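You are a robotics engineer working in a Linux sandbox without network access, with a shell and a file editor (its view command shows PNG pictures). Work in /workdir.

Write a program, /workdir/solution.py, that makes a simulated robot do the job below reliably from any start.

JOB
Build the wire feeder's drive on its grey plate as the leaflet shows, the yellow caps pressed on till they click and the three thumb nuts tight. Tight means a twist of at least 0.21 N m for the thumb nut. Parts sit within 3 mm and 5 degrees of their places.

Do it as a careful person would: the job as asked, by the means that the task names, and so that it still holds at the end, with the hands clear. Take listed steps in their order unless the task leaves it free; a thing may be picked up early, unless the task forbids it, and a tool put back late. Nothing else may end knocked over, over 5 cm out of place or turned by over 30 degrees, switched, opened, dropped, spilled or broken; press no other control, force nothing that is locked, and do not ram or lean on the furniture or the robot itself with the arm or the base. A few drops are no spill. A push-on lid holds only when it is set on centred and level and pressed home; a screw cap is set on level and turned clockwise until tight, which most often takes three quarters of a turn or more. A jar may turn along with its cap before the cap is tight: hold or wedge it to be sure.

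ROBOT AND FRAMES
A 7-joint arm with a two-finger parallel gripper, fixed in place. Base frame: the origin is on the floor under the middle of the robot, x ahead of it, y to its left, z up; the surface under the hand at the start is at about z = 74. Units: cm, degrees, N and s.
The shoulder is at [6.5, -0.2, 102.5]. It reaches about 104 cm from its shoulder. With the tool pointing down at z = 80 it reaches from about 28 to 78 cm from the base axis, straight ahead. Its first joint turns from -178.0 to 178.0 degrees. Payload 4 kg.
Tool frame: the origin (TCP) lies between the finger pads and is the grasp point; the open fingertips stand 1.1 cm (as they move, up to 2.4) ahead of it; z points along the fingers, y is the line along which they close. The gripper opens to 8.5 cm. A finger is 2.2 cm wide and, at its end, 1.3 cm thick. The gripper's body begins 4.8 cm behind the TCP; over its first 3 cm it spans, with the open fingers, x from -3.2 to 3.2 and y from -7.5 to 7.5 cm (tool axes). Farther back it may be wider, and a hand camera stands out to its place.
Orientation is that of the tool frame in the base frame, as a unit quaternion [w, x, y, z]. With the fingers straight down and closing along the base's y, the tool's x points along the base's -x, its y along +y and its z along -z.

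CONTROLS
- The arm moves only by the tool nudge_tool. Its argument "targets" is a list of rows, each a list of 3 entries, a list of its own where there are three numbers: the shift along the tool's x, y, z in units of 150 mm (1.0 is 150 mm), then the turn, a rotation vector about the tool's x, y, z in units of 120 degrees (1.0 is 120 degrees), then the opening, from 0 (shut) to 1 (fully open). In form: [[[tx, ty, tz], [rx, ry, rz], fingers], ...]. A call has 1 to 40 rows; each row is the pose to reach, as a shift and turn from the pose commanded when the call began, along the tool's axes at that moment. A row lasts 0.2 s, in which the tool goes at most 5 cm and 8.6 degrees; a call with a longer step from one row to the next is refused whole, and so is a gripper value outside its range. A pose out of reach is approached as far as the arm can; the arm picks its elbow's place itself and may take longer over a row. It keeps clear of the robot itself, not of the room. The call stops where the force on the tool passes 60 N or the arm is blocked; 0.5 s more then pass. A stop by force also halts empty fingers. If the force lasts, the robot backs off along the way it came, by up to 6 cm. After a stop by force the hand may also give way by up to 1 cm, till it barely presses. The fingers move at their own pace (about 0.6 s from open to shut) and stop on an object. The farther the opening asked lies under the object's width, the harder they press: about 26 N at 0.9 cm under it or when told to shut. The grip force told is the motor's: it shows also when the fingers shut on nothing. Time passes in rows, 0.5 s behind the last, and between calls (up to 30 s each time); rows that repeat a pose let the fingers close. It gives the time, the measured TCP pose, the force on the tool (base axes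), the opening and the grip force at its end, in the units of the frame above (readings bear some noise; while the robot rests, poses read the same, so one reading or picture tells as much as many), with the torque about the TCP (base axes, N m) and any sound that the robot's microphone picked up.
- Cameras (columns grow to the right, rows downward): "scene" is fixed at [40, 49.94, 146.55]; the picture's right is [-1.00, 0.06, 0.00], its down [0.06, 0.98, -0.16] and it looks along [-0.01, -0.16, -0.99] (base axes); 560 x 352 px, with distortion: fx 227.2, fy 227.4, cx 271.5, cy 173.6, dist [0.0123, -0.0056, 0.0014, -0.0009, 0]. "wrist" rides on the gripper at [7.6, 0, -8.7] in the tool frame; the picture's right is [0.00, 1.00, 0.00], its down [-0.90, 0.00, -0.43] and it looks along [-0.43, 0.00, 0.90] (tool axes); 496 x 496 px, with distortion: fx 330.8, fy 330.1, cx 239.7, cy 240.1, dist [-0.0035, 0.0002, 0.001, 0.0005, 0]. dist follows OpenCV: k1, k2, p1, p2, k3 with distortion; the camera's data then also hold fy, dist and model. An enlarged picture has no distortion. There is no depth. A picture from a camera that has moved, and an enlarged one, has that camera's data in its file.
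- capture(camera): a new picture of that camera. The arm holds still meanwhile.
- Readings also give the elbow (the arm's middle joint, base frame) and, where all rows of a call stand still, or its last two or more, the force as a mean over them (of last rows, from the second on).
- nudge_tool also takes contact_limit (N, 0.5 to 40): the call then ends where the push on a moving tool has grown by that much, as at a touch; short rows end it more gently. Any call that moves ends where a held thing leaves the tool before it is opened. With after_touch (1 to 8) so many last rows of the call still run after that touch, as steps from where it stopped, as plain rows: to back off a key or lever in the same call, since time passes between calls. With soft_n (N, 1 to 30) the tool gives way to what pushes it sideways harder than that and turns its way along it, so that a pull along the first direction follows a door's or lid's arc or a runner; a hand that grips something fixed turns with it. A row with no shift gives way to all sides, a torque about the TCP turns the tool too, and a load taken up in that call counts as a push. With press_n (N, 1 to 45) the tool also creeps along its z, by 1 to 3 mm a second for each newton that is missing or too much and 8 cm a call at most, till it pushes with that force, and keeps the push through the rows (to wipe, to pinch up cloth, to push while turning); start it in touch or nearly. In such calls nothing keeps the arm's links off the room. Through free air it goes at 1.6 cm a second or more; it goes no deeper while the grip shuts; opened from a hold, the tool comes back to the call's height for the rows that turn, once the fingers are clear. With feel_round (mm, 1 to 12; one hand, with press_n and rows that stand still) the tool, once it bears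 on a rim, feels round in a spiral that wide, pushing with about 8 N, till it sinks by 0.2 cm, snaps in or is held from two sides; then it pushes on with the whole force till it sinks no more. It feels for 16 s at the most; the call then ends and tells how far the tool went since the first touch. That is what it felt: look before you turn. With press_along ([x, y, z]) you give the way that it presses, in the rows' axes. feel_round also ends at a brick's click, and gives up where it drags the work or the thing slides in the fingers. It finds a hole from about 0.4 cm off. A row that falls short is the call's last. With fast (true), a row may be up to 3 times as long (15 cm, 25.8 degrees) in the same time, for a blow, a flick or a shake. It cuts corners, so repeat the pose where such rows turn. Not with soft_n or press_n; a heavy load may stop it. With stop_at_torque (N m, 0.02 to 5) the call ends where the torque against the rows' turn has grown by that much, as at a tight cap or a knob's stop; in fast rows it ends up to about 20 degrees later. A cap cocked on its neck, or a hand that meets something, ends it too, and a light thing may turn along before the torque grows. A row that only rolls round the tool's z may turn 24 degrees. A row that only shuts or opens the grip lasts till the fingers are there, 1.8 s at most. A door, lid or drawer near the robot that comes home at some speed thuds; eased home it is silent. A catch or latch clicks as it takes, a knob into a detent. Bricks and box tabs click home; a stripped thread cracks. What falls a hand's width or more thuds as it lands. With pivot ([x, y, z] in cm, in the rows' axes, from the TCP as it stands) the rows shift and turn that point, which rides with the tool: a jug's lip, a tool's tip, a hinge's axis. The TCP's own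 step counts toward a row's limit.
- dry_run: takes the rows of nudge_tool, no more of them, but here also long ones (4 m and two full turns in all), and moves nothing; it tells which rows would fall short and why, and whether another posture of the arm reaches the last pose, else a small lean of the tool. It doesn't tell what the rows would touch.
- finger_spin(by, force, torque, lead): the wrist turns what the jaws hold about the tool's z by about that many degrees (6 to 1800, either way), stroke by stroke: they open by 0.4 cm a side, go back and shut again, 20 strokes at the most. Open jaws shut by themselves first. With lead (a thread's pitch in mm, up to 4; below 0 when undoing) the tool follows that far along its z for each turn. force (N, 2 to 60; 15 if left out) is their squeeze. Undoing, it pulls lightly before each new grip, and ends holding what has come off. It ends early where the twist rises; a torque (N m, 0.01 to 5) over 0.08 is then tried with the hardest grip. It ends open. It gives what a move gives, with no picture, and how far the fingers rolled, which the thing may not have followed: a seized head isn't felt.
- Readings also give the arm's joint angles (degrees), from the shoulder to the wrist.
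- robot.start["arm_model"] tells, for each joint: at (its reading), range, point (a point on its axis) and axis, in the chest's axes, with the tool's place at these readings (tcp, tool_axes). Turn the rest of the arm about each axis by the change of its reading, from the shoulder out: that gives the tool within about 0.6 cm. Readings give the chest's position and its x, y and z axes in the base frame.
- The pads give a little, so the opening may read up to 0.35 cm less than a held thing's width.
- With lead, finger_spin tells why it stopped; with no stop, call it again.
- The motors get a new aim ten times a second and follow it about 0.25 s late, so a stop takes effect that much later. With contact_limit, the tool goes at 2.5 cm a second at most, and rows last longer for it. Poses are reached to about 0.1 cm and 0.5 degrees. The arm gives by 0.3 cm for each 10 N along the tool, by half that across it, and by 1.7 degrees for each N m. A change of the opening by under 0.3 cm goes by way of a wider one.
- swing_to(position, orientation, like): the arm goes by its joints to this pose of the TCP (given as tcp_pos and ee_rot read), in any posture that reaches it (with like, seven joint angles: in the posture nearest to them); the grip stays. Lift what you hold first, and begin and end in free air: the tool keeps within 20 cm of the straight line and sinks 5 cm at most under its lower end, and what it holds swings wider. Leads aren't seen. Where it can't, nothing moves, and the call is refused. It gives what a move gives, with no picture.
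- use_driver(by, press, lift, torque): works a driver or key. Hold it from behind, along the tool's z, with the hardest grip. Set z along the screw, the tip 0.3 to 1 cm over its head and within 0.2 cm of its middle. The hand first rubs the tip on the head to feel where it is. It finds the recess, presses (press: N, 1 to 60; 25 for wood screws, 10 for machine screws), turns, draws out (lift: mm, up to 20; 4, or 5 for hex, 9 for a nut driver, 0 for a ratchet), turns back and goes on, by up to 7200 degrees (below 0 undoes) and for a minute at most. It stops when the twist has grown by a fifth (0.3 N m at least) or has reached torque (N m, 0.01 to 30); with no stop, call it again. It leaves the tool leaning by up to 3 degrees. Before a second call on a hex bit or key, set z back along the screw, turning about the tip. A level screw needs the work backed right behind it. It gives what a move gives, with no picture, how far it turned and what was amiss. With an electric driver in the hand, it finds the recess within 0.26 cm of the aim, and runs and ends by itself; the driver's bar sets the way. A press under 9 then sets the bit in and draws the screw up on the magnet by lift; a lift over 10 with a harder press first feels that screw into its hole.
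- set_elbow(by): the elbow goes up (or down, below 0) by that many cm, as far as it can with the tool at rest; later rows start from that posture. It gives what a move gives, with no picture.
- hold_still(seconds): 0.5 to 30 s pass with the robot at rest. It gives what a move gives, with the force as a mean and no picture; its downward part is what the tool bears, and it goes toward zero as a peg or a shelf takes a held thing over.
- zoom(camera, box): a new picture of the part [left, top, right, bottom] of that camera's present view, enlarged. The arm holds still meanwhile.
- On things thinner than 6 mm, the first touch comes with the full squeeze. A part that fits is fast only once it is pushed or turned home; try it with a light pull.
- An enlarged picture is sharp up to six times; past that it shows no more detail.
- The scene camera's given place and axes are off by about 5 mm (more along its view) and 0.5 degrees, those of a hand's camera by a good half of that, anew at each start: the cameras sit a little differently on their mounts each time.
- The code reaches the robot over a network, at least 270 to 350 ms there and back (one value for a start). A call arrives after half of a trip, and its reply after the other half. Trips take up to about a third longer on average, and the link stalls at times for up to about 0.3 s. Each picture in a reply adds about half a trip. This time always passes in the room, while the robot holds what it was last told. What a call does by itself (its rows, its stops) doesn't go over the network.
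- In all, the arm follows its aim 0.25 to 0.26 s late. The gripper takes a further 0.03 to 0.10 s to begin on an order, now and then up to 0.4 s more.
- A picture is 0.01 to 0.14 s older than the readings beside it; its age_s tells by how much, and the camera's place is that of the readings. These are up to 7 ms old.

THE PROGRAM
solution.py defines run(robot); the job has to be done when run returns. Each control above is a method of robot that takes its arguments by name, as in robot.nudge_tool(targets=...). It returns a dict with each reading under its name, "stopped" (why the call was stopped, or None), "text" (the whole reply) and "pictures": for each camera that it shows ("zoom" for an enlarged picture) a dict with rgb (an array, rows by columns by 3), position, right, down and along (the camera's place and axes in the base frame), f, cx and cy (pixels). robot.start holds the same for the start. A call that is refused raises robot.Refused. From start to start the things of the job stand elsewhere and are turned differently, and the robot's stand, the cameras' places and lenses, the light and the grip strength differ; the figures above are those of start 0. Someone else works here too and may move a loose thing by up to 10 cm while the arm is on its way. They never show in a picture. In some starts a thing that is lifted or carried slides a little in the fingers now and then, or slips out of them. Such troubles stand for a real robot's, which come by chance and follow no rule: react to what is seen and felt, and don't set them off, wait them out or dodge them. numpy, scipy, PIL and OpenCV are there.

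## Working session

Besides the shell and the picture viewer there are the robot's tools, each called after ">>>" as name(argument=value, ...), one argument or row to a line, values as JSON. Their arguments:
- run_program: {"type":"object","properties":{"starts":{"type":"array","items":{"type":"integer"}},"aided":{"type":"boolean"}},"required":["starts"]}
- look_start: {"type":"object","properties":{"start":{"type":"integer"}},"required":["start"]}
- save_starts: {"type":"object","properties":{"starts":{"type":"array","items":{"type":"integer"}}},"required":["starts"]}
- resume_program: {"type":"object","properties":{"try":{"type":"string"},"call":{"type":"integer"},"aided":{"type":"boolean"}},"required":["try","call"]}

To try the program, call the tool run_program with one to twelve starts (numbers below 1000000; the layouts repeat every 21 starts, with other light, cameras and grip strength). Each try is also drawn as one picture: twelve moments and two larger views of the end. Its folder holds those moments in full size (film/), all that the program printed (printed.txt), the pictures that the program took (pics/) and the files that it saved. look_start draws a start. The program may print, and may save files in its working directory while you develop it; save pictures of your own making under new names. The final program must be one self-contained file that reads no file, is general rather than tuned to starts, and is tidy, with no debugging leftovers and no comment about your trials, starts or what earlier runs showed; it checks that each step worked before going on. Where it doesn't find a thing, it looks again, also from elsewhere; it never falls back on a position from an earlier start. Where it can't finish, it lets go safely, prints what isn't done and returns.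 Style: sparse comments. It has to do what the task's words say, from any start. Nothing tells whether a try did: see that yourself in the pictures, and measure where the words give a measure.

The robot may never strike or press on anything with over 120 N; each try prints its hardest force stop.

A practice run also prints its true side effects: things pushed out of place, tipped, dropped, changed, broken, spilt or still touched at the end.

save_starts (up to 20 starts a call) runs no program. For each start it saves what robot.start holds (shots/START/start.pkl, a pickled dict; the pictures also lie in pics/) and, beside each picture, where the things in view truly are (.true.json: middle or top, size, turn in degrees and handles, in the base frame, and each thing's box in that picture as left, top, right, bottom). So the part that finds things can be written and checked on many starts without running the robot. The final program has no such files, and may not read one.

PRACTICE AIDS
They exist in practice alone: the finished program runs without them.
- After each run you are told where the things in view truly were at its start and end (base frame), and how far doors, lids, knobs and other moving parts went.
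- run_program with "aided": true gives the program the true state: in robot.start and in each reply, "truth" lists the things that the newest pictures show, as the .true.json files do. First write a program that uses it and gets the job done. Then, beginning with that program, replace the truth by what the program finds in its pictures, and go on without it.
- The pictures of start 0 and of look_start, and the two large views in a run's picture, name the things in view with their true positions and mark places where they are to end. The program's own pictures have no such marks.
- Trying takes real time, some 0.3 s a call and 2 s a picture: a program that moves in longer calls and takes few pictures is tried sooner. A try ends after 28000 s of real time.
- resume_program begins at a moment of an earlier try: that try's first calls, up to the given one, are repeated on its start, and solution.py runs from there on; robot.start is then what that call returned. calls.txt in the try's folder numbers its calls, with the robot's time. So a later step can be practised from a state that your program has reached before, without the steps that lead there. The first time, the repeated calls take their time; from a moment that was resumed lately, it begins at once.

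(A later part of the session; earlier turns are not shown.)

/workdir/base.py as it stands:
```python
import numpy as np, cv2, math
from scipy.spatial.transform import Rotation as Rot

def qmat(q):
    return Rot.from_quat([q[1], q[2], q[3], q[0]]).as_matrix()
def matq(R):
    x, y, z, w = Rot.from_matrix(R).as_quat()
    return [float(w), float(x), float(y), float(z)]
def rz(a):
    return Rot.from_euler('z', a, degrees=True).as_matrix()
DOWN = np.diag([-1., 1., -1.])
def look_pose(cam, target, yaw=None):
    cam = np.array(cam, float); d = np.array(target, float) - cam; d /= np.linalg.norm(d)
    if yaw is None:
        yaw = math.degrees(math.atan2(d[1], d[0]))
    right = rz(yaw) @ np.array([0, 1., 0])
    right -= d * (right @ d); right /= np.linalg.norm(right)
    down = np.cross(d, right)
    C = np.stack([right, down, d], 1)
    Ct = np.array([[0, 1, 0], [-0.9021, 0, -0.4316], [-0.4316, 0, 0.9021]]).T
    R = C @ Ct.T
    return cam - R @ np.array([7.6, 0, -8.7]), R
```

View /workdir/runs/004_start2/leaf0.png

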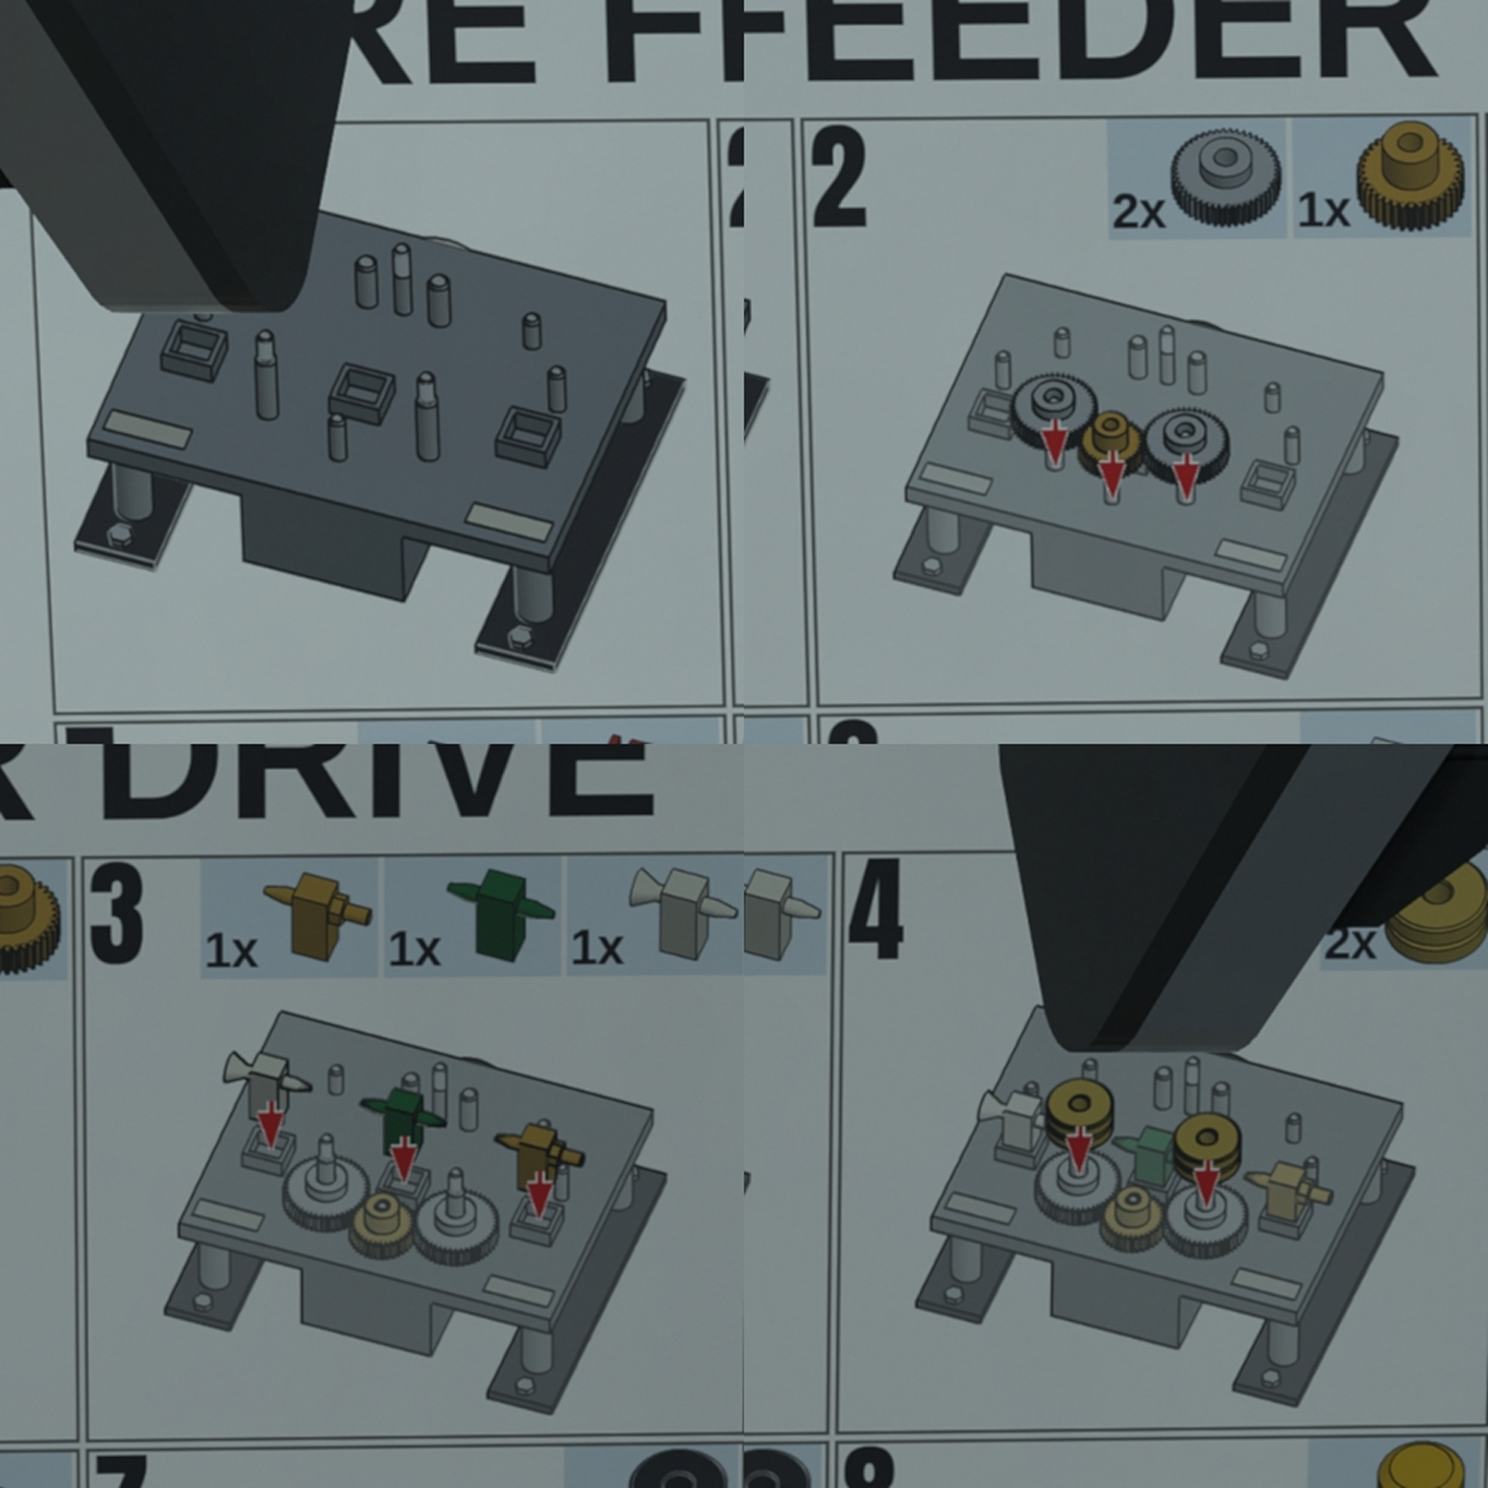

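View /workdir/runs/004_start2/leaf1.png

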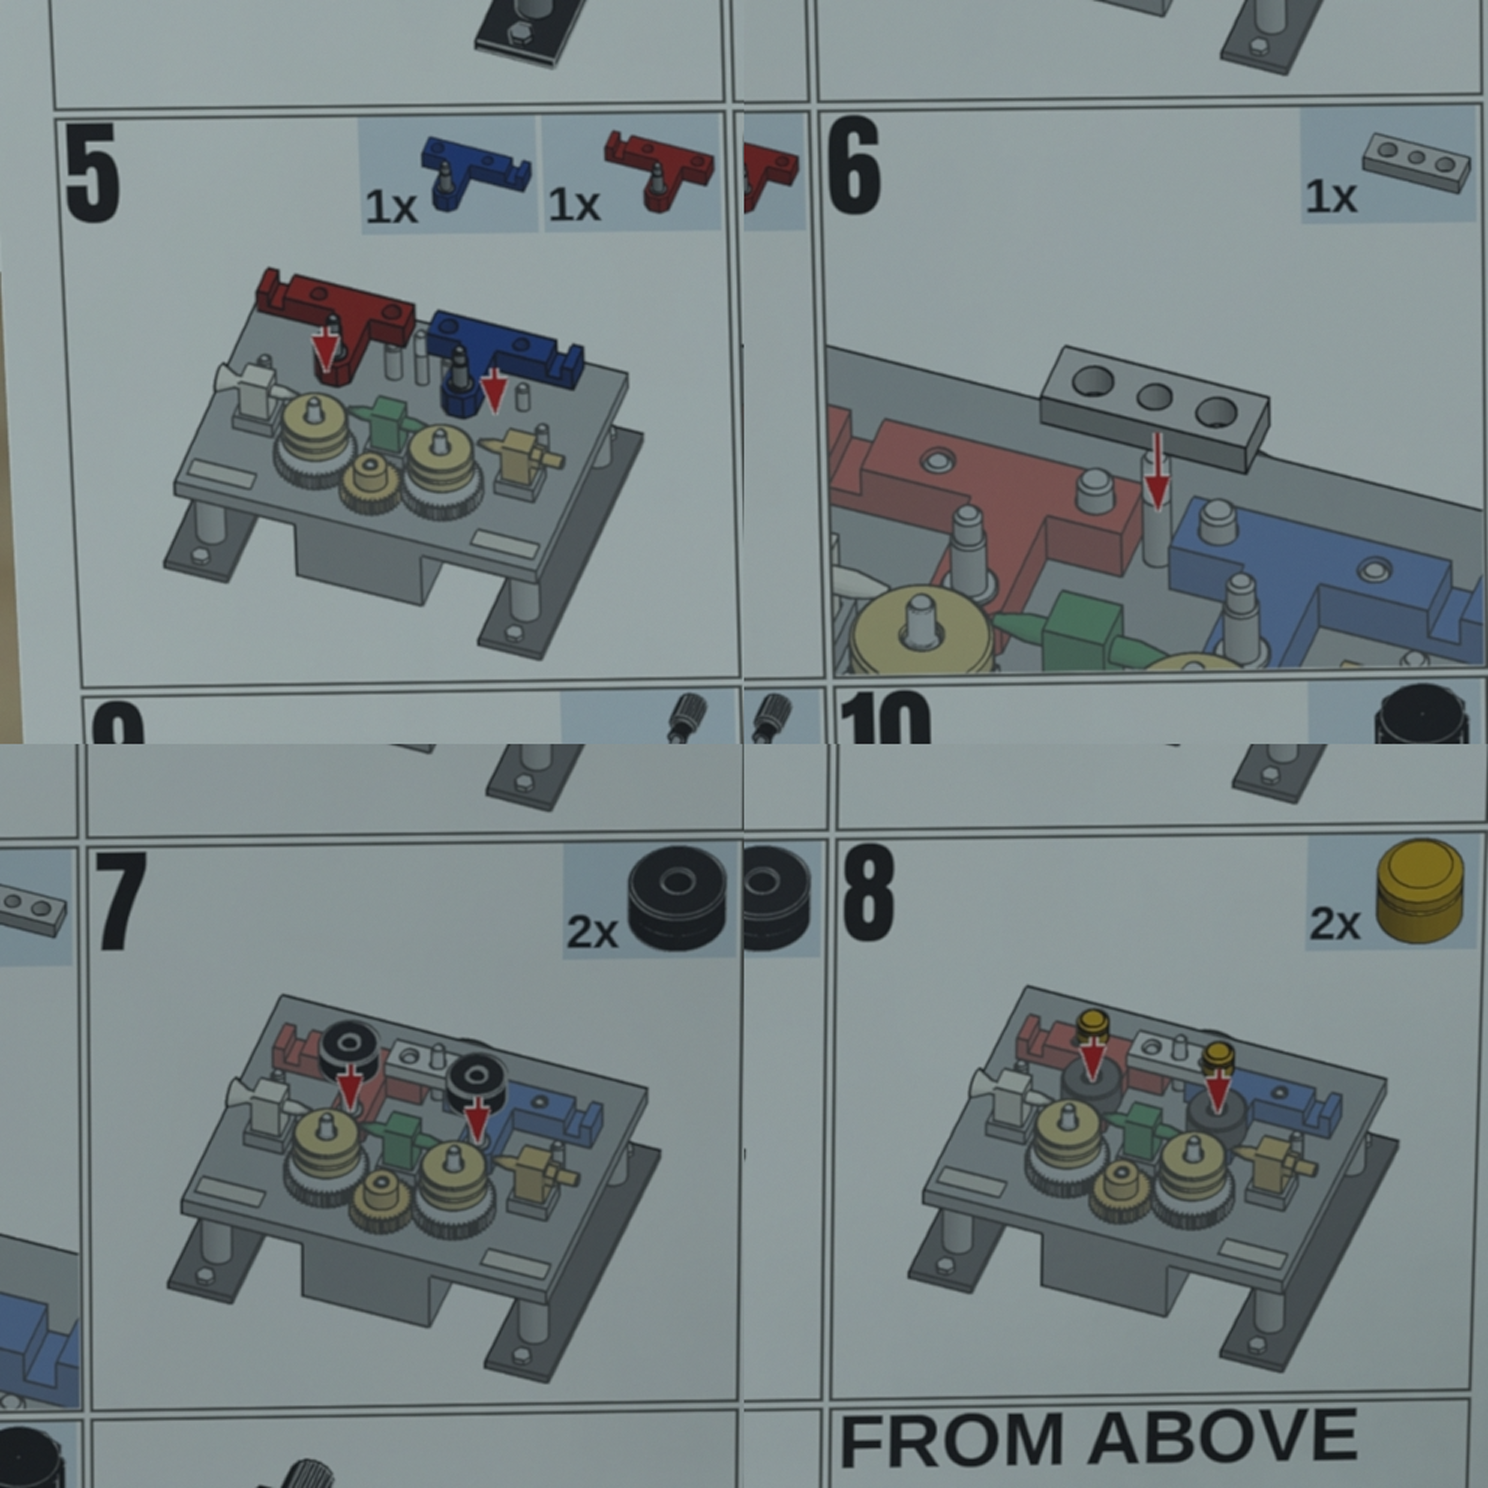

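View /workdir/runs/004_start2/leaf2.png

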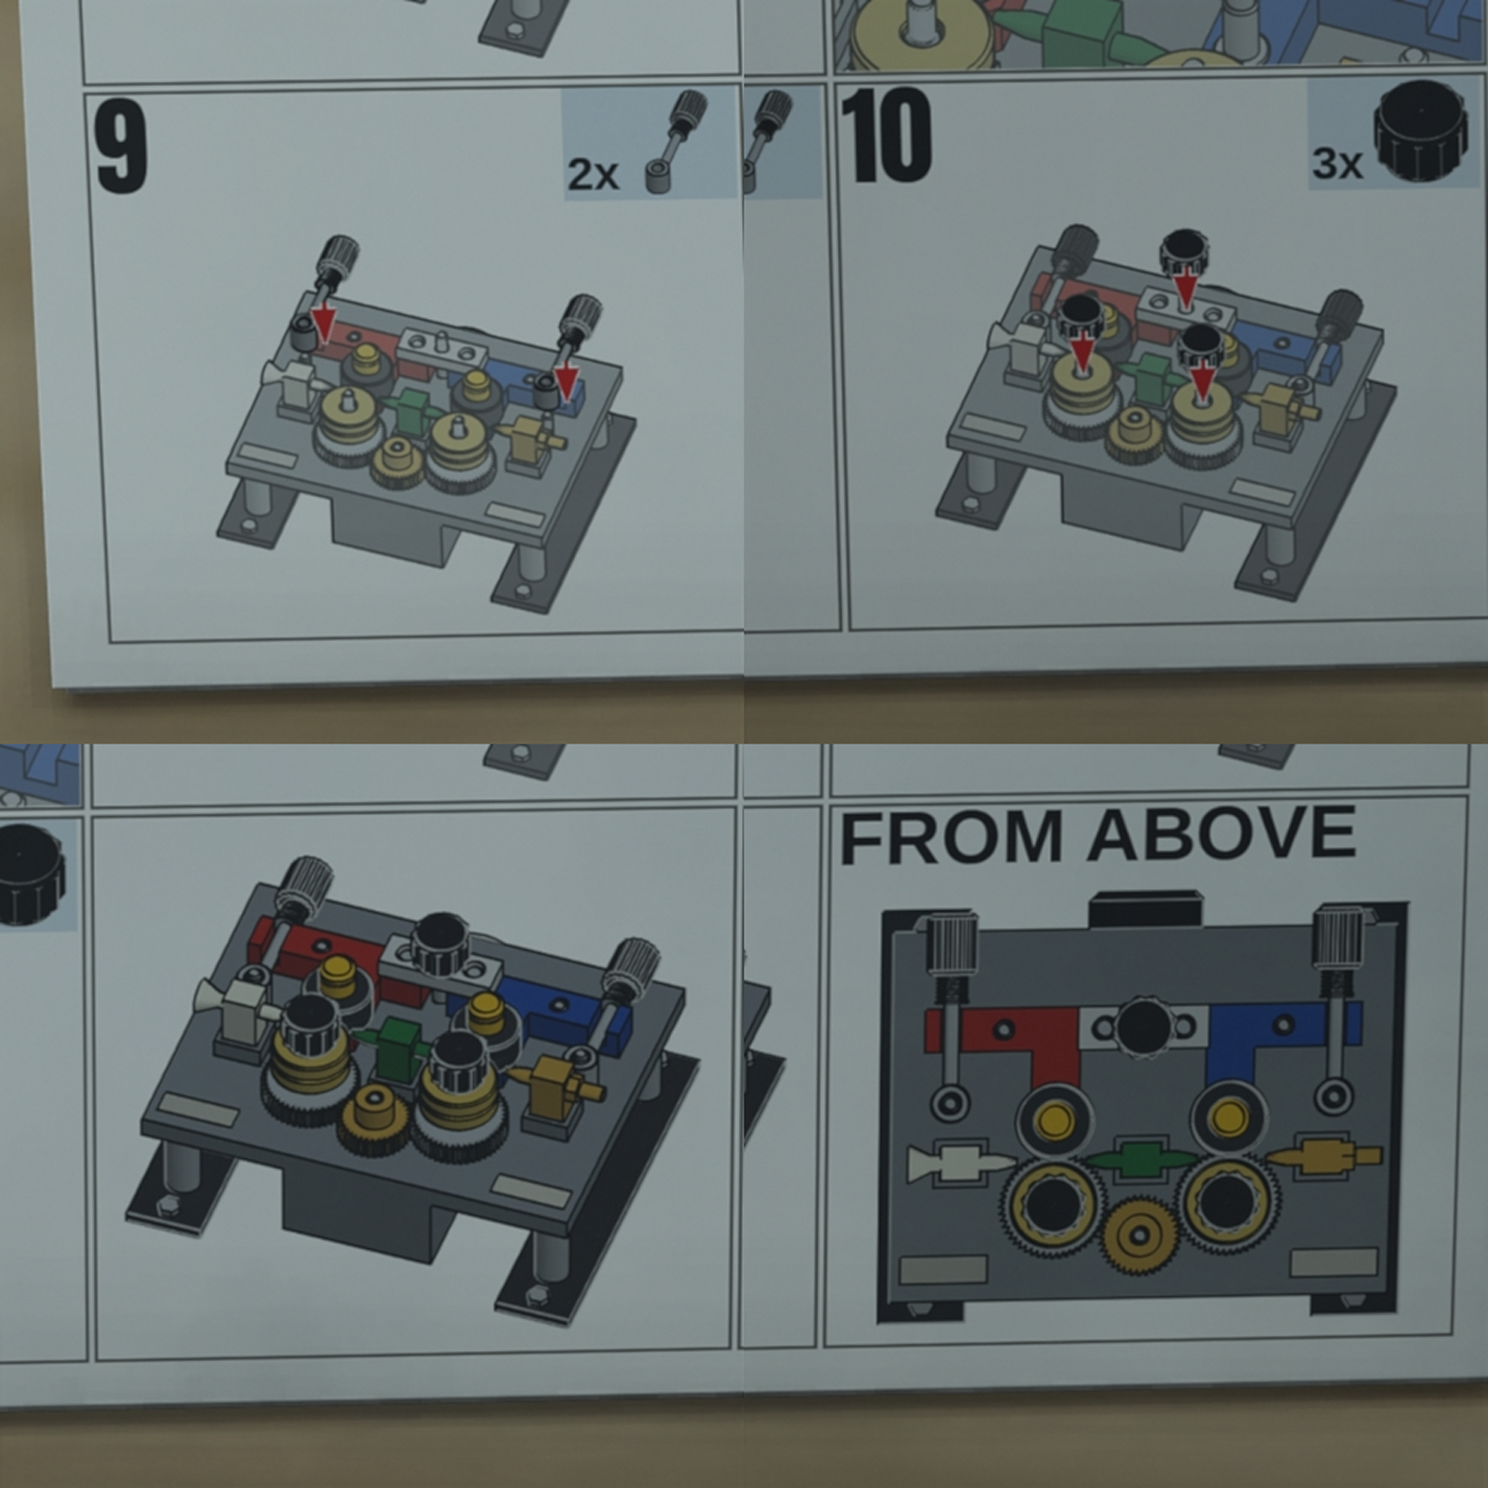

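```bash
cd /workdir
python3 - <<'EOF'
import pickle,numpy as np,json
from base import *
np.set_printoptions(precision=4,suppress=True,linewidth=200)
for s in range(20):
    d=pickle.load(open(f'shots/{s}/start.pkl','rb'))
    w=d['pictures']['wrist']
    R=qmat(d['ee_rot'])
    t=json.load(open(f'shots/{s}/pics/000_scene.true.json'))['things']
    P=np.array([x['centre'] for x in t])
    r=np.hypot(P[:,0],P[:,1])
    print(s,R.T@(w['position']-d['tcp_pos']),R.T@w['along'],w['f'],w['fy'],w['cx'],w['cy'],w['dist'][:4],len(t),set(x['foot_top_z'][0] for x in t),r.min().round(),r.max().round(), set(x['tilt'] for x in t))
names=set()
for s in range(20):
    for c in ('scene','wrist'):
        for x in json.load(open(f'shots/{s}/pics/000_{c}.true.json'))['things']:
            names.add((x['name'],tuple(x['size'])))
print(sorted(names))
EOF
```

```text
0 [ 7.64 -0.05 -8.59] [-0.4316  0.0009  0.9021] 330.8 330.1 239.7 240.1 [-0.0035  0.0002  0.001   0.0005] 16 {74.0} 36.0 77.0 {0}
1 [ 7.66 -0.07 -8.62] [-0.431  -0.0012  0.9024] 330.8 330.1 239.7 240.1 [-0.0035  0.0002  0.001   0.0005] 16 {74.0} 40.0 80.0 {0}
2 [ 7.69  0.04 -8.59] [-0.4302  0.0018  0.9027] 330.8 330.1 239.7 240.1 [-0.0035  0.0002  0.001   0.0005] 16 {74.0} 44.0 79.0 {0}
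3 [ 7.6   0.04 -8.6 ] [-0.4301  0.0012  0.9027] 330.8 330.1 239.7 240.1 [-0.0035  0.0002  0.001   0.0005] 16 {74.0} 41.0 93.0 {0}
4 [ 7.71 -0.01 -8.59] [-0.4295 -0.0018  0.9031] 330.8 330.1 239.7 240.1 [-0.0035  0.0002  0.001   0.0005] 16 {74.0} 41.0 85.0 {0}
5 [ 7.62  0.08 -8.62] [-0.431   0.0003  0.9024] 330.8 330.1 239.7 240.1 [-0.0035  0.0002  0.001   0.0005] 16 {74.0} 44.0 90.0 {0}
6 [ 7.56  0.01 -8.57] [-0.43    0.0016  0.9029] 330.8 330.1 239.7 240.1 [-0.0035  0.0002  0.001   0.0005] 16 {74.0} 46.0 89.0 {0}
7 [ 7.61 -0.06 -8.58] [-0.43    0.0004  0.9028] 330.8 330.1 239.7 240.1 [-0.0035  0.0002  0.001   0.0005] 16 {74.0} 38.0 92.0 {0}
8 [ 7.63  0.05 -8.62] [-0.4307  0.      0.9025] 330.8 330.1 239.7 240.1 [-0.0035  0.0002  0.001   0.0005] 16 {74.0} 34.0 80.0 {0}
9 [ 7.62 -0.09 -8.58] [-0.4307  0.0001  0.9025] 330.8 330.1 239.7 240.1 [-0.0035  0.0002  0.001   0.0005] 16 {74.0} 48.0 91.0 {0}
10 [ 7.56  0.03 -8.59] [-0.4297 -0.001   0.9029] 330.8 330.1 239.7 240.1 [-0.0035  0.0002  0.001   0.0005] 16 {74.0} 48.0 77.0 {0}
11 [ 7.6601  0.0347 -8.6   ] [-0.4301 -0.0001  0.9028] 330.8 330.1 239.7 240.1 [-0.0035  0.0002  0.001   0.0005] 16 {74.0} 39.0 79.0 {0}
12 [ 7.58 -0.01 -8.6 ] [-0.4313 -0.0001  0.9022] 330.8 330.1 239.7 240.1 [-0.0035  0.0002  0.001   0.0005] 16 {74.0} 52.0 89.0 {0}
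13 [ 7.59 -0.04 -8.6 ] [-0.4299  0.0002  0.9028] 330.8 330.1 239.7 240.1 [-0.0035  0.0002  0.001   0.0005] 16 {74.0} 48.0 85.0 {0}
14 [ 7.61  0.06 -8.62] [-0.4304  0.0014  0.9026] 330.8 330.1 239.7 240.1 [-0.0035  0.0002  0.001   0.0005] 16 {74.0} 46.0 79.0 {0}
15 [ 7.58 -0.01 -8.59] [-0.4305  0.0001  0.9026] 330.8 330.1 239.7 240.1 [-0.0035  0.0002  0.001   0.0005] 16 {74.0} 37.0 88.0 {0}
16 [ 7.68  0.02 -8.61] [-0.4296 -0.001   0.903 ] 330.8 330.1 239.7 240.1 [-0.0035  0.0002  0.001   0.0005] 16 {74.0} 40.0 90.0 {0}
17 [ 7.63  0.01 -8.59] [-0.4307 -0.0018  0.9025] 330.8 330.1 239.7 240.1 [-0.0035  0.0002  0.001   0.0005] 16 {74.0} 47.0 85.0 {0}
18 [ 7.6127 -0.0681 -8.5654] [-0.4286 -0.0011  0.9035] 330.8 330.1 239.7 240.1 [-0.0035  0.0002  0.001   0.0005] 16 {74.0} 40.0 80.0 {0}
19 [ 7.63 -0.05 -8.64] [-0.4295 -0.0006  0.903 ] 330.8 330.1 239.7 240.1 [-0.0035  0.0002  0.001   0.0005] 16 {74.0} 44.0 86.0 {0}
[('brass pinion', (3.5, 3.5, 2.6)), ('centre guide', (5.2, 1.6, 4.0)), ('drive gear', (4.7, 4.7, 2.0)), ('grooved drive roll', (4.0, 4.0, 2.0)), ('inlet guide', (5.0, 1.8, 4.0)), ('outlet guide', (5.4, 1.6, 4.0)), ('pivot bridge', (6.0, 2.0, 1.1)), ('pressure arm', (9.3, 6.4, 5.0)), ('pressure roll', (3.6, 3.6, 2.0)), ('retaining cap', (1.9, 1.9, 1.6)), ('tension lever', (2.2, 9.7, 2.2))]
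```

```bash
cd /workdir; python3 - <<'EOF'
import pickle,numpy as np,json
np.set_printoptions(precision=2,suppress=True,linewidth=200)
for s in range(20):
    d=pickle.load(open(f'shots/{s}/start.pkl','rb'))
    t=json.load(open(f'shots/{s}/pics/000_scene.true.json'))['things']
    b=np.array(d['arm_model']['point'][0])
    P=np.array([x['centre'] for x in t])
    r=np.hypot(P[:,0]-b[0],P[:,1]-b[1])
    o=np.argsort(-r)[:4]
    D=np.hypot(*(P[:,None,:2]-P[None,:,:2]).T)+np.eye(16)*99
    print(s,b,d['chest axes'][0],r.min().round(),[(t[i]['name'],int(r[i])) for i in o],D.min().round(1), [x['name'] for x in t][-1])
EOF
```

```text
0 [  6.     0.   -12.84] [1.0, 0.0, 0.0] 33.0 [('outlet guide', 71), ('pressure arm', 70), ('tension lever', 65), ('drive gear', 64)] 6.3 retaining cap
1 [  6.     0.   -12.84] [1.0, -0.0002, 0.0] 37.0 [('drive gear', 76), ('inlet guide', 76), ('retaining cap', 74), ('tension lever', 70)] 7.0 retaining cap
2 [  6.     0.   -12.84] [1.0, -0.0002, 0.0] 40.0 [('drive gear', 74), ('pivot bridge', 73), ('pressure roll', 72), ('tension lever', 71)] 6.5 retaining cap
3 [  6.     0.   -12.84] [1.0, -0.0002, 0.0] 36.0 [('pivot bridge', 87), ('pressure roll', 76), ('pressure arm', 72), ('tension lever', 70)] 6.8 retaining cap
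4 [  6.     0.   -12.84] [1.0, -0.0002, 0.0] 37.0 [('centre guide', 80), ('retaining cap', 79), ('drive gear', 77), ('drive gear', 69)] 7.1 retaining cap
5 [  6.     0.   -12.84] [1.0, -0.0002, 0.0] 39.0 [('tension lever', 84), ('centre guide', 82), ('grooved drive roll', 75), ('retaining cap', 72)] 6.2 retaining cap
6 [  6.     0.   -12.84] [1.0, -0.0002, 0.0] 42.0 [('retaining cap', 83), ('pressure roll', 80), ('drive gear', 75), ('pivot bridge', 74)] 8.4 retaining cap
7 [  6.     0.   -12.84] [1.0, -0.0002, 0.0] 34.0 [('grooved drive roll', 90), ('drive gear', 80), ('pressure arm', 74), ('centre guide', 72)] 5.7 retaining cap
8 [  6.     0.   -12.84] [1.0, 0.0, 0.0] 28.0 [('tension lever', 75), ('pressure roll', 71), ('grooved drive roll', 71), ('tension lever', 58)] 6.3 retaining cap
9 [  6.     0.   -12.84] [1.0, -0.0002, 0.0] 44.0 [('inlet guide', 88), ('pressure roll', 83), ('grooved drive roll', 70), ('outlet guide', 69)] 7.4 retaining cap
10 [  6.     0.   -12.84] [1.0, 0.0, 0.0] 42.0 [('inlet guide', 71), ('centre guide', 69), ('pressure roll', 68), ('pivot bridge', 66)] 7.5 retaining cap
11 [  6.     0.   -12.84] [1.0, -0.0002, 0.0] 34.0 [('drive gear', 75), ('pressure arm', 72), ('pivot bridge', 65), ('pressure roll', 64)] 6.6 retaining cap
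12 [  6.     0.   -12.84] [1.0, -0.0002, 0.0] 46.0 [('tension lever', 83), ('tension lever', 77), ('grooved drive roll', 75), ('grooved drive roll', 75)] 4.9 retaining cap
13 [  6.     0.   -12.84] [1.0, -0.0002, 0.0] 44.0 [('pivot bridge', 79), ('drive gear', 76), ('tension lever', 74), ('retaining cap', 73)] 7.7 retaining cap
14 [  6.     0.   -12.84] [1.0, -0.0002, 0.0] 43.0 [('drive gear', 77), ('outlet guide', 77), ('inlet guide', 76), ('retaining cap', 71)] 7.0 retaining cap
15 [  6.     0.   -12.84] [1.0, 0.0, 0.0] 31.0 [('outlet guide', 83), ('drive gear', 72), ('tension lever', 70), ('drive gear', 68)] 9.2 retaining cap
16 [  6.     0.   -12.84] [1.0, 0.0, 0.0] 37.0 [('drive gear', 87), ('tension lever', 79), ('grooved drive roll', 75), ('retaining cap', 73)] 8.1 retaining cap
17 [  6.     0.   -12.84] [1.0, 0.0, 0.0] 41.0 [('tension lever', 79), ('tension lever', 76), ('outlet guide', 75), ('grooved drive roll', 71)] 8.8 retaining cap
18 [  6.     0.   -12.84] [1.0, -0.0002, 0.0] 36.0 [('inlet guide', 78), ('outlet guide', 74), ('pressure roll', 71), ('drive gear', 71)] 6.9 retaining cap
19 [  6.     0.   -12.84] [1.0, -0.0002, 0.0] 39.0 [('centre guide', 83), ('pressure roll', 75), ('inlet guide', 72), ('pivot bridge', 70)] 7.8 retaining cap
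```

```bash
cd /workdir; cat >> base.py <<'EOF'

import pickle, time
CT = np.array([[0, 1, 0], [-0.9027, 0, -0.4303], [-0.4303, 0, 0.9027]]).T
CP = np.array([7.62, 0, -8.6])
def tool_R(yaw, tilt=0.0):
    # x (camera side) points to yaw; tilt > 0 leans the fingers toward +x
    return rz(yaw) @ Rot.from_euler('y', -tilt, degrees=True).as_matrix() @ np.diag([1., -1., -1.])
def view_pose(target, dist, yaw, tilt):
    R = tool_R(yaw, tilt)
    cam = np.array(target, float) - dist * (R @ CT[:, 2])
    return cam - R @ CP, R
class Arm:
    def __init__(s, robot):
        s.robot = robot; s.log = []; s.take(robot.start); s.sync(); s.g = min(1.0, s.r['width'] / 8.5)
    def take(s, r):
        s.r = r; s.p = np.array(r['tcp_pos']); s.R = qmat(r['ee_rot']); return r
    def sync(s):
        s.cp, s.cR = s.p.copy(), s.R.copy()
    def go(s, p, R=None, g=None, step=4.5, hold=0, **kw):
        R = s.cR if R is None else R
        if g is not None: s.g = g
        d = s.cR.T @ (np.array(p, float) - s.cp); w = Rot.from_matrix(s.cR.T @ R).as_rotvec(degrees=True)
        n = max(1, math.ceil(np.linalg.norm(d) / step), math.ceil(np.linalg.norm(w) / 8.4))
        rows = [[(d * k / n / 15).tolist(), (w * k / n / 120).tolist(), s.g] for k in range(1, n + 1)]
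        rows += [rows[-1]] * hold
        r = s.take(s.robot.nudge_tool(targets=rows, **kw))
        s.cp, s.cR = np.array(p, float), R
        if r['stopped']: s.sync()
        return r
    def swing(s, p, R, like=None):
        kw = {} if like is None else {'like': like}
        r = s.take(s.robot.swing_to(position=list(map(float, p)), orientation=matq(R), **kw))
        s.cp, s.cR = np.array(p, float), R
        return r
    def shot(s, tag, box=None):
        if box is None: pic = s.robot.capture(camera='wrist')['pictures']['wrist']
        else: pic = s.robot.zoom(camera='wrist', box=[float(b) for b in box])['pictures']['zoom']
        s.log.append(dict(tag=tag, pic=pic, p=s.p, R=s.R, cp=s.cp, cR=s.cR, q=s.r['joint angles'], width=s.r['width'], box=box))
        return pic
    def save(s):
        pickle.dump(s.log, open('log.pkl', 'wb'))
EOF
cat base.py > solution.py; cat >> solution.py <<'EOF'
def run(robot):
    np.set_printoptions(precision=3, suppress=True, linewidth=200)
    a = Arm(robot)
    c = np.array([42, 40.5, 81.])
    p, R = view_pose(c, 30, 46, 25.5)
    t = time.time()
    r = a.swing(p, R, like=[45, 20, 0, 80, 0, 60, 0]); print(r['text'], list(r.keys()), time.time() - t)
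    for yaw, tilt, d in [(46, 25.5, 30), (46, 0, 30), (-30, 0, 30), (-100, 0, 30), (-44, 25.5, 30), (46, -15, 30), (120, 0, 30), (190, 0, 30), (136, 25.5, 30), (46, 25.5, 24)]:
        p, R = view_pose(c, d, yaw, tilt)
        t = time.time()
        r = a.go(p, R, hold=2)
        t1 = time.time()
        pic = a.shot('plate')
        t2 = time.time()
        a.shot('plate', [110, 110, 370, 370])
        C = np.stack([pic['right'], pic['down'], pic['along']], 1)
        print(r['stopped'], r['time'], list(r['pictures']), a.p - p, pic['position'] - (p + R @ CP), Rot.from_matrix(a.R @ R.T).as_rotvec(degrees=True), Rot.from_matrix(C @ CT.T @ R.T).as_rotvec(degrees=True), r['joint angles'], t1 - t, t2 - t1)
    print(r['text'])
    for k in range(3):
        r = robot.hold_still(seconds=1); print(r['tcp_pos'], r['ee_rot'], r['ft_force'], r['joint angles']); print(robot.capture(camera='wrist')['pictures']['wrist']['position'])
    a.save()
EOF
```

```text
(no output)
```

>>> run_program(
  starts=[2],
)

```text
start 2: the program ran to its end; ended at 57 s after 37 calls; force stops 0; side effects: none; picture: runs/005_start2/film.png
truly, at the start (base frame, cm): brass pinion middle [46.6, 57.0, 75.3], turned 148.0 degrees; drive gear middle [32.1, 30.8, 75.0], turned -119.0 degrees; grooved drive roll middle [23.9, 69.1, 75.0], turned -15.0 degrees; drive gear middle [35.2, 68.7, 75.0], turned -76.0 degrees; grooved drive roll middle [26.7, 52.9, 75.0], turned 14.0 degrees; inlet guide middle [15.5, 50.7, 76.0], turned 40.0 degrees; centre guide middle [8.0, 71.2, 76.0], turned 0.0 degrees; outlet guide middle [32.3, 56.8, 76.0], turned 1.0 degrees; pressure arm middle [49.0, 18.0, 76.5], turned 41.0 degrees; pressure roll middle [75.7, 20.3, 75.0], turned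 -62.0 degrees; tension lever middle [59.1, 26.7, 75.1], turned 60.0 degrees; pressure arm middle [59.2, 12.7, 76.5], turned -9.0 degrees; pressure roll middle [39.4, 21.6, 75.0], turned -83.0 degrees; tension lever middle [77.6, 6.2, 75.1], turned -117.0 degrees; pivot bridge middle [70.8, 35.4, 74.5], turned -81.0 degrees; retaining cap middle [70.6, 24.3, 74.8], turned 5.0 degrees
truly, at the end (base frame, cm): brass pinion middle [46.6, 57.0, 75.3], turned 148.0 degrees; drive gear middle [32.1, 30.8, 75.0], turned -119.0 degrees; grooved drive roll middle [23.9, 69.1, 75.0], turned -15.0 degrees; drive gear middle [35.2, 68.7, 75.0], turned -76.0 degrees; grooved drive roll middle [26.7, 52.9, 75.0], turned 14.0 degrees; inlet guide middle [15.5, 50.7, 76.0], turned 40.0 degrees; centre guide middle [8.0, 71.2, 76.0], turned 0.0 degrees; outlet guide middle [32.3, 56.8, 76.0], turned 1.0 degrees; pressure arm middle [49.0, 18.0, 76.5], turned 41.0 degrees; pressure roll middle [75.7, 20.3, 75.0], turned -62.0 degrees; tension lever middle [59.1, 26.7, 75.1], turned 60.0 degrees; pressure arm middle [59.2, 12.7, 76.5], turned -9.0 degrees; pressure roll middle [39.4, 21.6, 75.0], turned -83.0 degrees; tension lever middle [77.6, 6.2, 75.1], turned -117.0 degrees; pivot bridge middle [70.8, 35.4, 74.5], turned -81.0 degrees; retaining cap middle [70.6, 24.3, 74.8], turned 5.0 degrees
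0.106  0.045 -0.205] [ 0.281 -0.024 -0.155] [44.0, 42.6, -9.4, 53.5, 6.3, 84.2, -5.7] 1.1059319972991943 0.9755253791809082
None 17.8 [] [ 0.02   0.114 -0.021] [-0.03   0.164 -0.041] [ 0.081 -0.14   0.093] [ 0.138 -0.085  0.132] [46.8, 35.9, 7.4, 65.5, -4.3, 78.7, -69.8] 1.4943523406982422 1.0812342166900635
None 22.1 [] [0.008 0.019 0.029] [-0.058 -0.007 -0.001] [-0.014 -0.161  0.022] [ 0.13  -0.172  0.068] [59.6, 28.6, 23.5, 79.8, -11.3, 73.8, -135.5] 1.355513334274292 1.3150601387023926
None 26.3 [] [-0.031  0.029  0.092] [-0.105  0.105  0.07 ] [-0.231  0.012 -0.275] [-0.095  0.006 -0.259] [73.3, 39.9, 16.9, 63.7, 14.2, 84.4, -106.0] 1.3935449123382568 1.0714235305786133
None 30.8 [] [-1.282 -0.666  0.258] [-0.851 -1.871  0.933] [  0.44   -5.479 -10.226] [  0.5    -5.47  -10.345] [48.3, 66.0, -6.3, 8.5, 6.6, 116.6, -13.7] 1.9827954769134521 1.274216651916504
None 35.2 [] [-1.615  1.15  -0.601] [-1.256  1.79  -0.951] [  0.43   -5.683 -10.427] [  0.553  -5.575 -10.416] [50.5, 35.6, -14.1, 68.7, 13.7, 74.4, 44.3] 1.3432517051696777 1.0416436195373535
None 39.5 [] [-2.601  1.578 -0.951] [-3.647  3.082 -1.791] [  0.271  -5.737 -10.565] [  0.41   -5.692 -10.642] [38.8, 30.2, -32.1, 82.7, 22.3, 70.3, 105.0] 1.7038321495056152 1.132042646408081
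None 43.7 [] [-2.869  0.261 -0.198] [-3.595  0.725 -0.45 ] [  0.216  -5.573 -10.257] [  0.352  -5.567 -10.259] [16.1, 31.3, -30.0, 82.2, -7.1, 63.7, 88.0] 1.491243839263916 1.4439733028411865
None 48.5 [] [-2.33   1.058 -0.708] [-3.126  0.654 -0.51 ] [  0.418  -5.603 -10.41 ] [  0.59   -5.588 -10.358] [94.5, 23.4, 45.6, 116.6, -12.0, 19.0, -8.7] 1.5513410568237305 1.108220100402832
time: 48.5
tcp_pos: [37.46, 39.27, 93.25]
ee_rot: [-0.052, 0.917, 0.301, 0.255]
ft_force: [-0.8, -1.3, 0.7]
mean force: [0.18, 0.11, 0.59]
moment: [0.0, -0.03, 0.03]
width: 8.52
finger_force: 0.0
joint angles: [94.5, 23.4, 45.6, 116.6, -12.0, 19.0, -8.7]
elbow: [5.47, 17.24, 140.74]
joints allow a turn about the tool's z of: [20.0, -250.0]
chest position: [0.01, 0.01, 102.46]
chest axes: [[1.0, 0.0, 0.0], [0.0, 1.0, 0.0], [0.0, 0.0, 1.0]]
[37.46, 39.28, 93.27] [-0.052, 0.917, 0.301, 0.255] [-0.4, 0.3, -0.3] [94.4, 23.4, 45.5, 116.6, -12.0, 19.0, -8.6]
[ 38.87  41.15 104.49]
[37.46, 39.28, 93.27] [-0.052, 0.917, 0.301, 0.255] [-0.4, 0.1, 0.5] [94.4, 23.4, 45.5, 116.6, -12.0, 19.0, -8.6]
[ 38.87  41.15 104.49]
[37.46, 39.28, 93.27] [-0.052, 0.917, 0.301, 0.255] [1.4, -0.2, 0.7] [94.4, 23.4, 45.5, 116.6, -12.0, 19.0, -8.6]
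[ 38.87  41.15 104.49]
```

```bash
cd /workdir; head -22 runs/005_start2/printed.txt | cut -c1-260; python3 - <<'EOF'
import pickle,cv2,numpy as np
L=pickle.load(open('runs/005_start2/log.pkl','rb'))
ims=[l['pic']['rgb'] for l in L]
cv2.imwrite('tmp/a.png',np.vstack([np.hstack([ims[i] for i in r]) for r in [(0,1,3),(5,7,9),(11,13,19)]])[:,:,::-1])
EOF
```

```text
time: 8.5
tcp_pos: [39.78, 38.18, 99.96]
ee_rot: [-0.087, 0.897, 0.381, 0.206]
ft_force: [0.5, 0.5, -0.3]
moment: [-0.04, 0.02, 0.02]
width: 8.52
finger_force: 0.0
joint angles: [36.5, 14.9, -15.9, 105.1, 10.8, 35.2, -12.3]
elbow: [14.92, 5.95, 143.31]
chest position: [0.01, 0.01, 102.46]
chest axes: [[1.0, 0.0, 0.0], [0.0, 1.0, 0.0], [0.0, 0.0, 1.0]] ['stopped', 'text', 'time', 'tcp_pos', 'ee_rot', 'ft_force', 'moment', 'width', 'finger_force', 'joint angles', 'elbow', 'chest position', 'chest axes', 'pictures'] 2.9580936431884766
None 9.9 [] [ 0.001 -0.021  0.012] [-0.135 -0.025  0.01 ] [ 0.213 -0.277  0.015] [ 0.299 -0.241  0.114] [36.5, 14.9, -15.9, 105.0, 10.8, 35.2, -12.3] 1.34926176071167 1.1124138832092285
None 13.4 [] [0.076 0.035 0.059] [0.013 0.044 0.069] [ 0.106  0.045 -0.205] [ 0.281 -0.024 -0.155] [44.0, 42.6, -9.4, 53.5, 6.3, 84.2, -5.7] 1.1059319972991943 0.9755253791809082
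None 17.8 [] [ 0.02   0.114 -0.021] [-0.03   0.164 -0.041] [ 0.081 -0.14   0.093] [ 0.138 -0.085  0.132] [46.8, 35.9, 7.4, 65.5, -4.3, 78.7, -69.8] 1.4943523406982422 1.0812342166900635
None 22.1 [] [0.008 0.019 0.029] [-0.058 -0.007 -0.001] [-0.014 -0.161  0.022] [ 0.13  -0.172  0.068] [59.6, 28.6, 23.5, 79.8, -11.3, 73.8, -135.5] 1.355513334274292 1.3150601387023926
None 26.3 [] [-0.031  0.029  0.092] [-0.105  0.105  0.07 ] [-0.231  0.012 -0.275] [-0.095  0.006 -0.259] [73.3, 39.9, 16.9, 63.7, 14.2, 84.4, -106.0] 1.3935449123382568 1.0714235305786133
None 30.8 [] [-1.282 -0.666  0.258] [-0.851 -1.871  0.933] [  0.44   -5.479 -10.226] [  0.5    -5.47  -10.345] [48.3, 66.0, -6.3, 8.5, 6.6, 116.6, -13.7] 1.9827954769134521 1.274216651916504
None 35.2 [] [-1.615  1.15  -0.601] [-1.256  1.79  -0.951] [  0.43   -5.683 -10.427] [  0.553  -5.575 -10.416] [50.5, 35.6, -14.1, 68.7, 13.7, 74.4, 44.3] 1.3432517051696777 1.0416436195373535
None 39.5 [] [-2.601  1.578 -0.951] [-3.647  3.082 -1.791] [  0.271  -5.737 -10.565] [  0.41   -5.692 -10.642] [38.8, 30.2, -32.1, 82.7, 22.3, 70.3, 105.0] 1.7038321495056152 1.132042646408081
None 43.7 [] [-2.869  0.261 -0.198] [-3.595  0.725 -0.45 ] [  0.216  -5.573 -10.257] [  0.352  -5.567 -10.259] [16.1, 31.3, -30.0, 82.2, -7.1, 63.7, 88.0] 1.491243839263916 1.4439733028411865
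None 48.5 [] [-2.33   1.058 -0.708] [-3.126  0.654 -0.51 ] [  0.418  -5.603 -10.41 ] [  0.59   -5.588 -10.358] [94.5, 23.4, 45.6, 116.6, -12.0, 19.0, -8.7] 1.5513410568237305 1.108220100402832
time: 48.5
```

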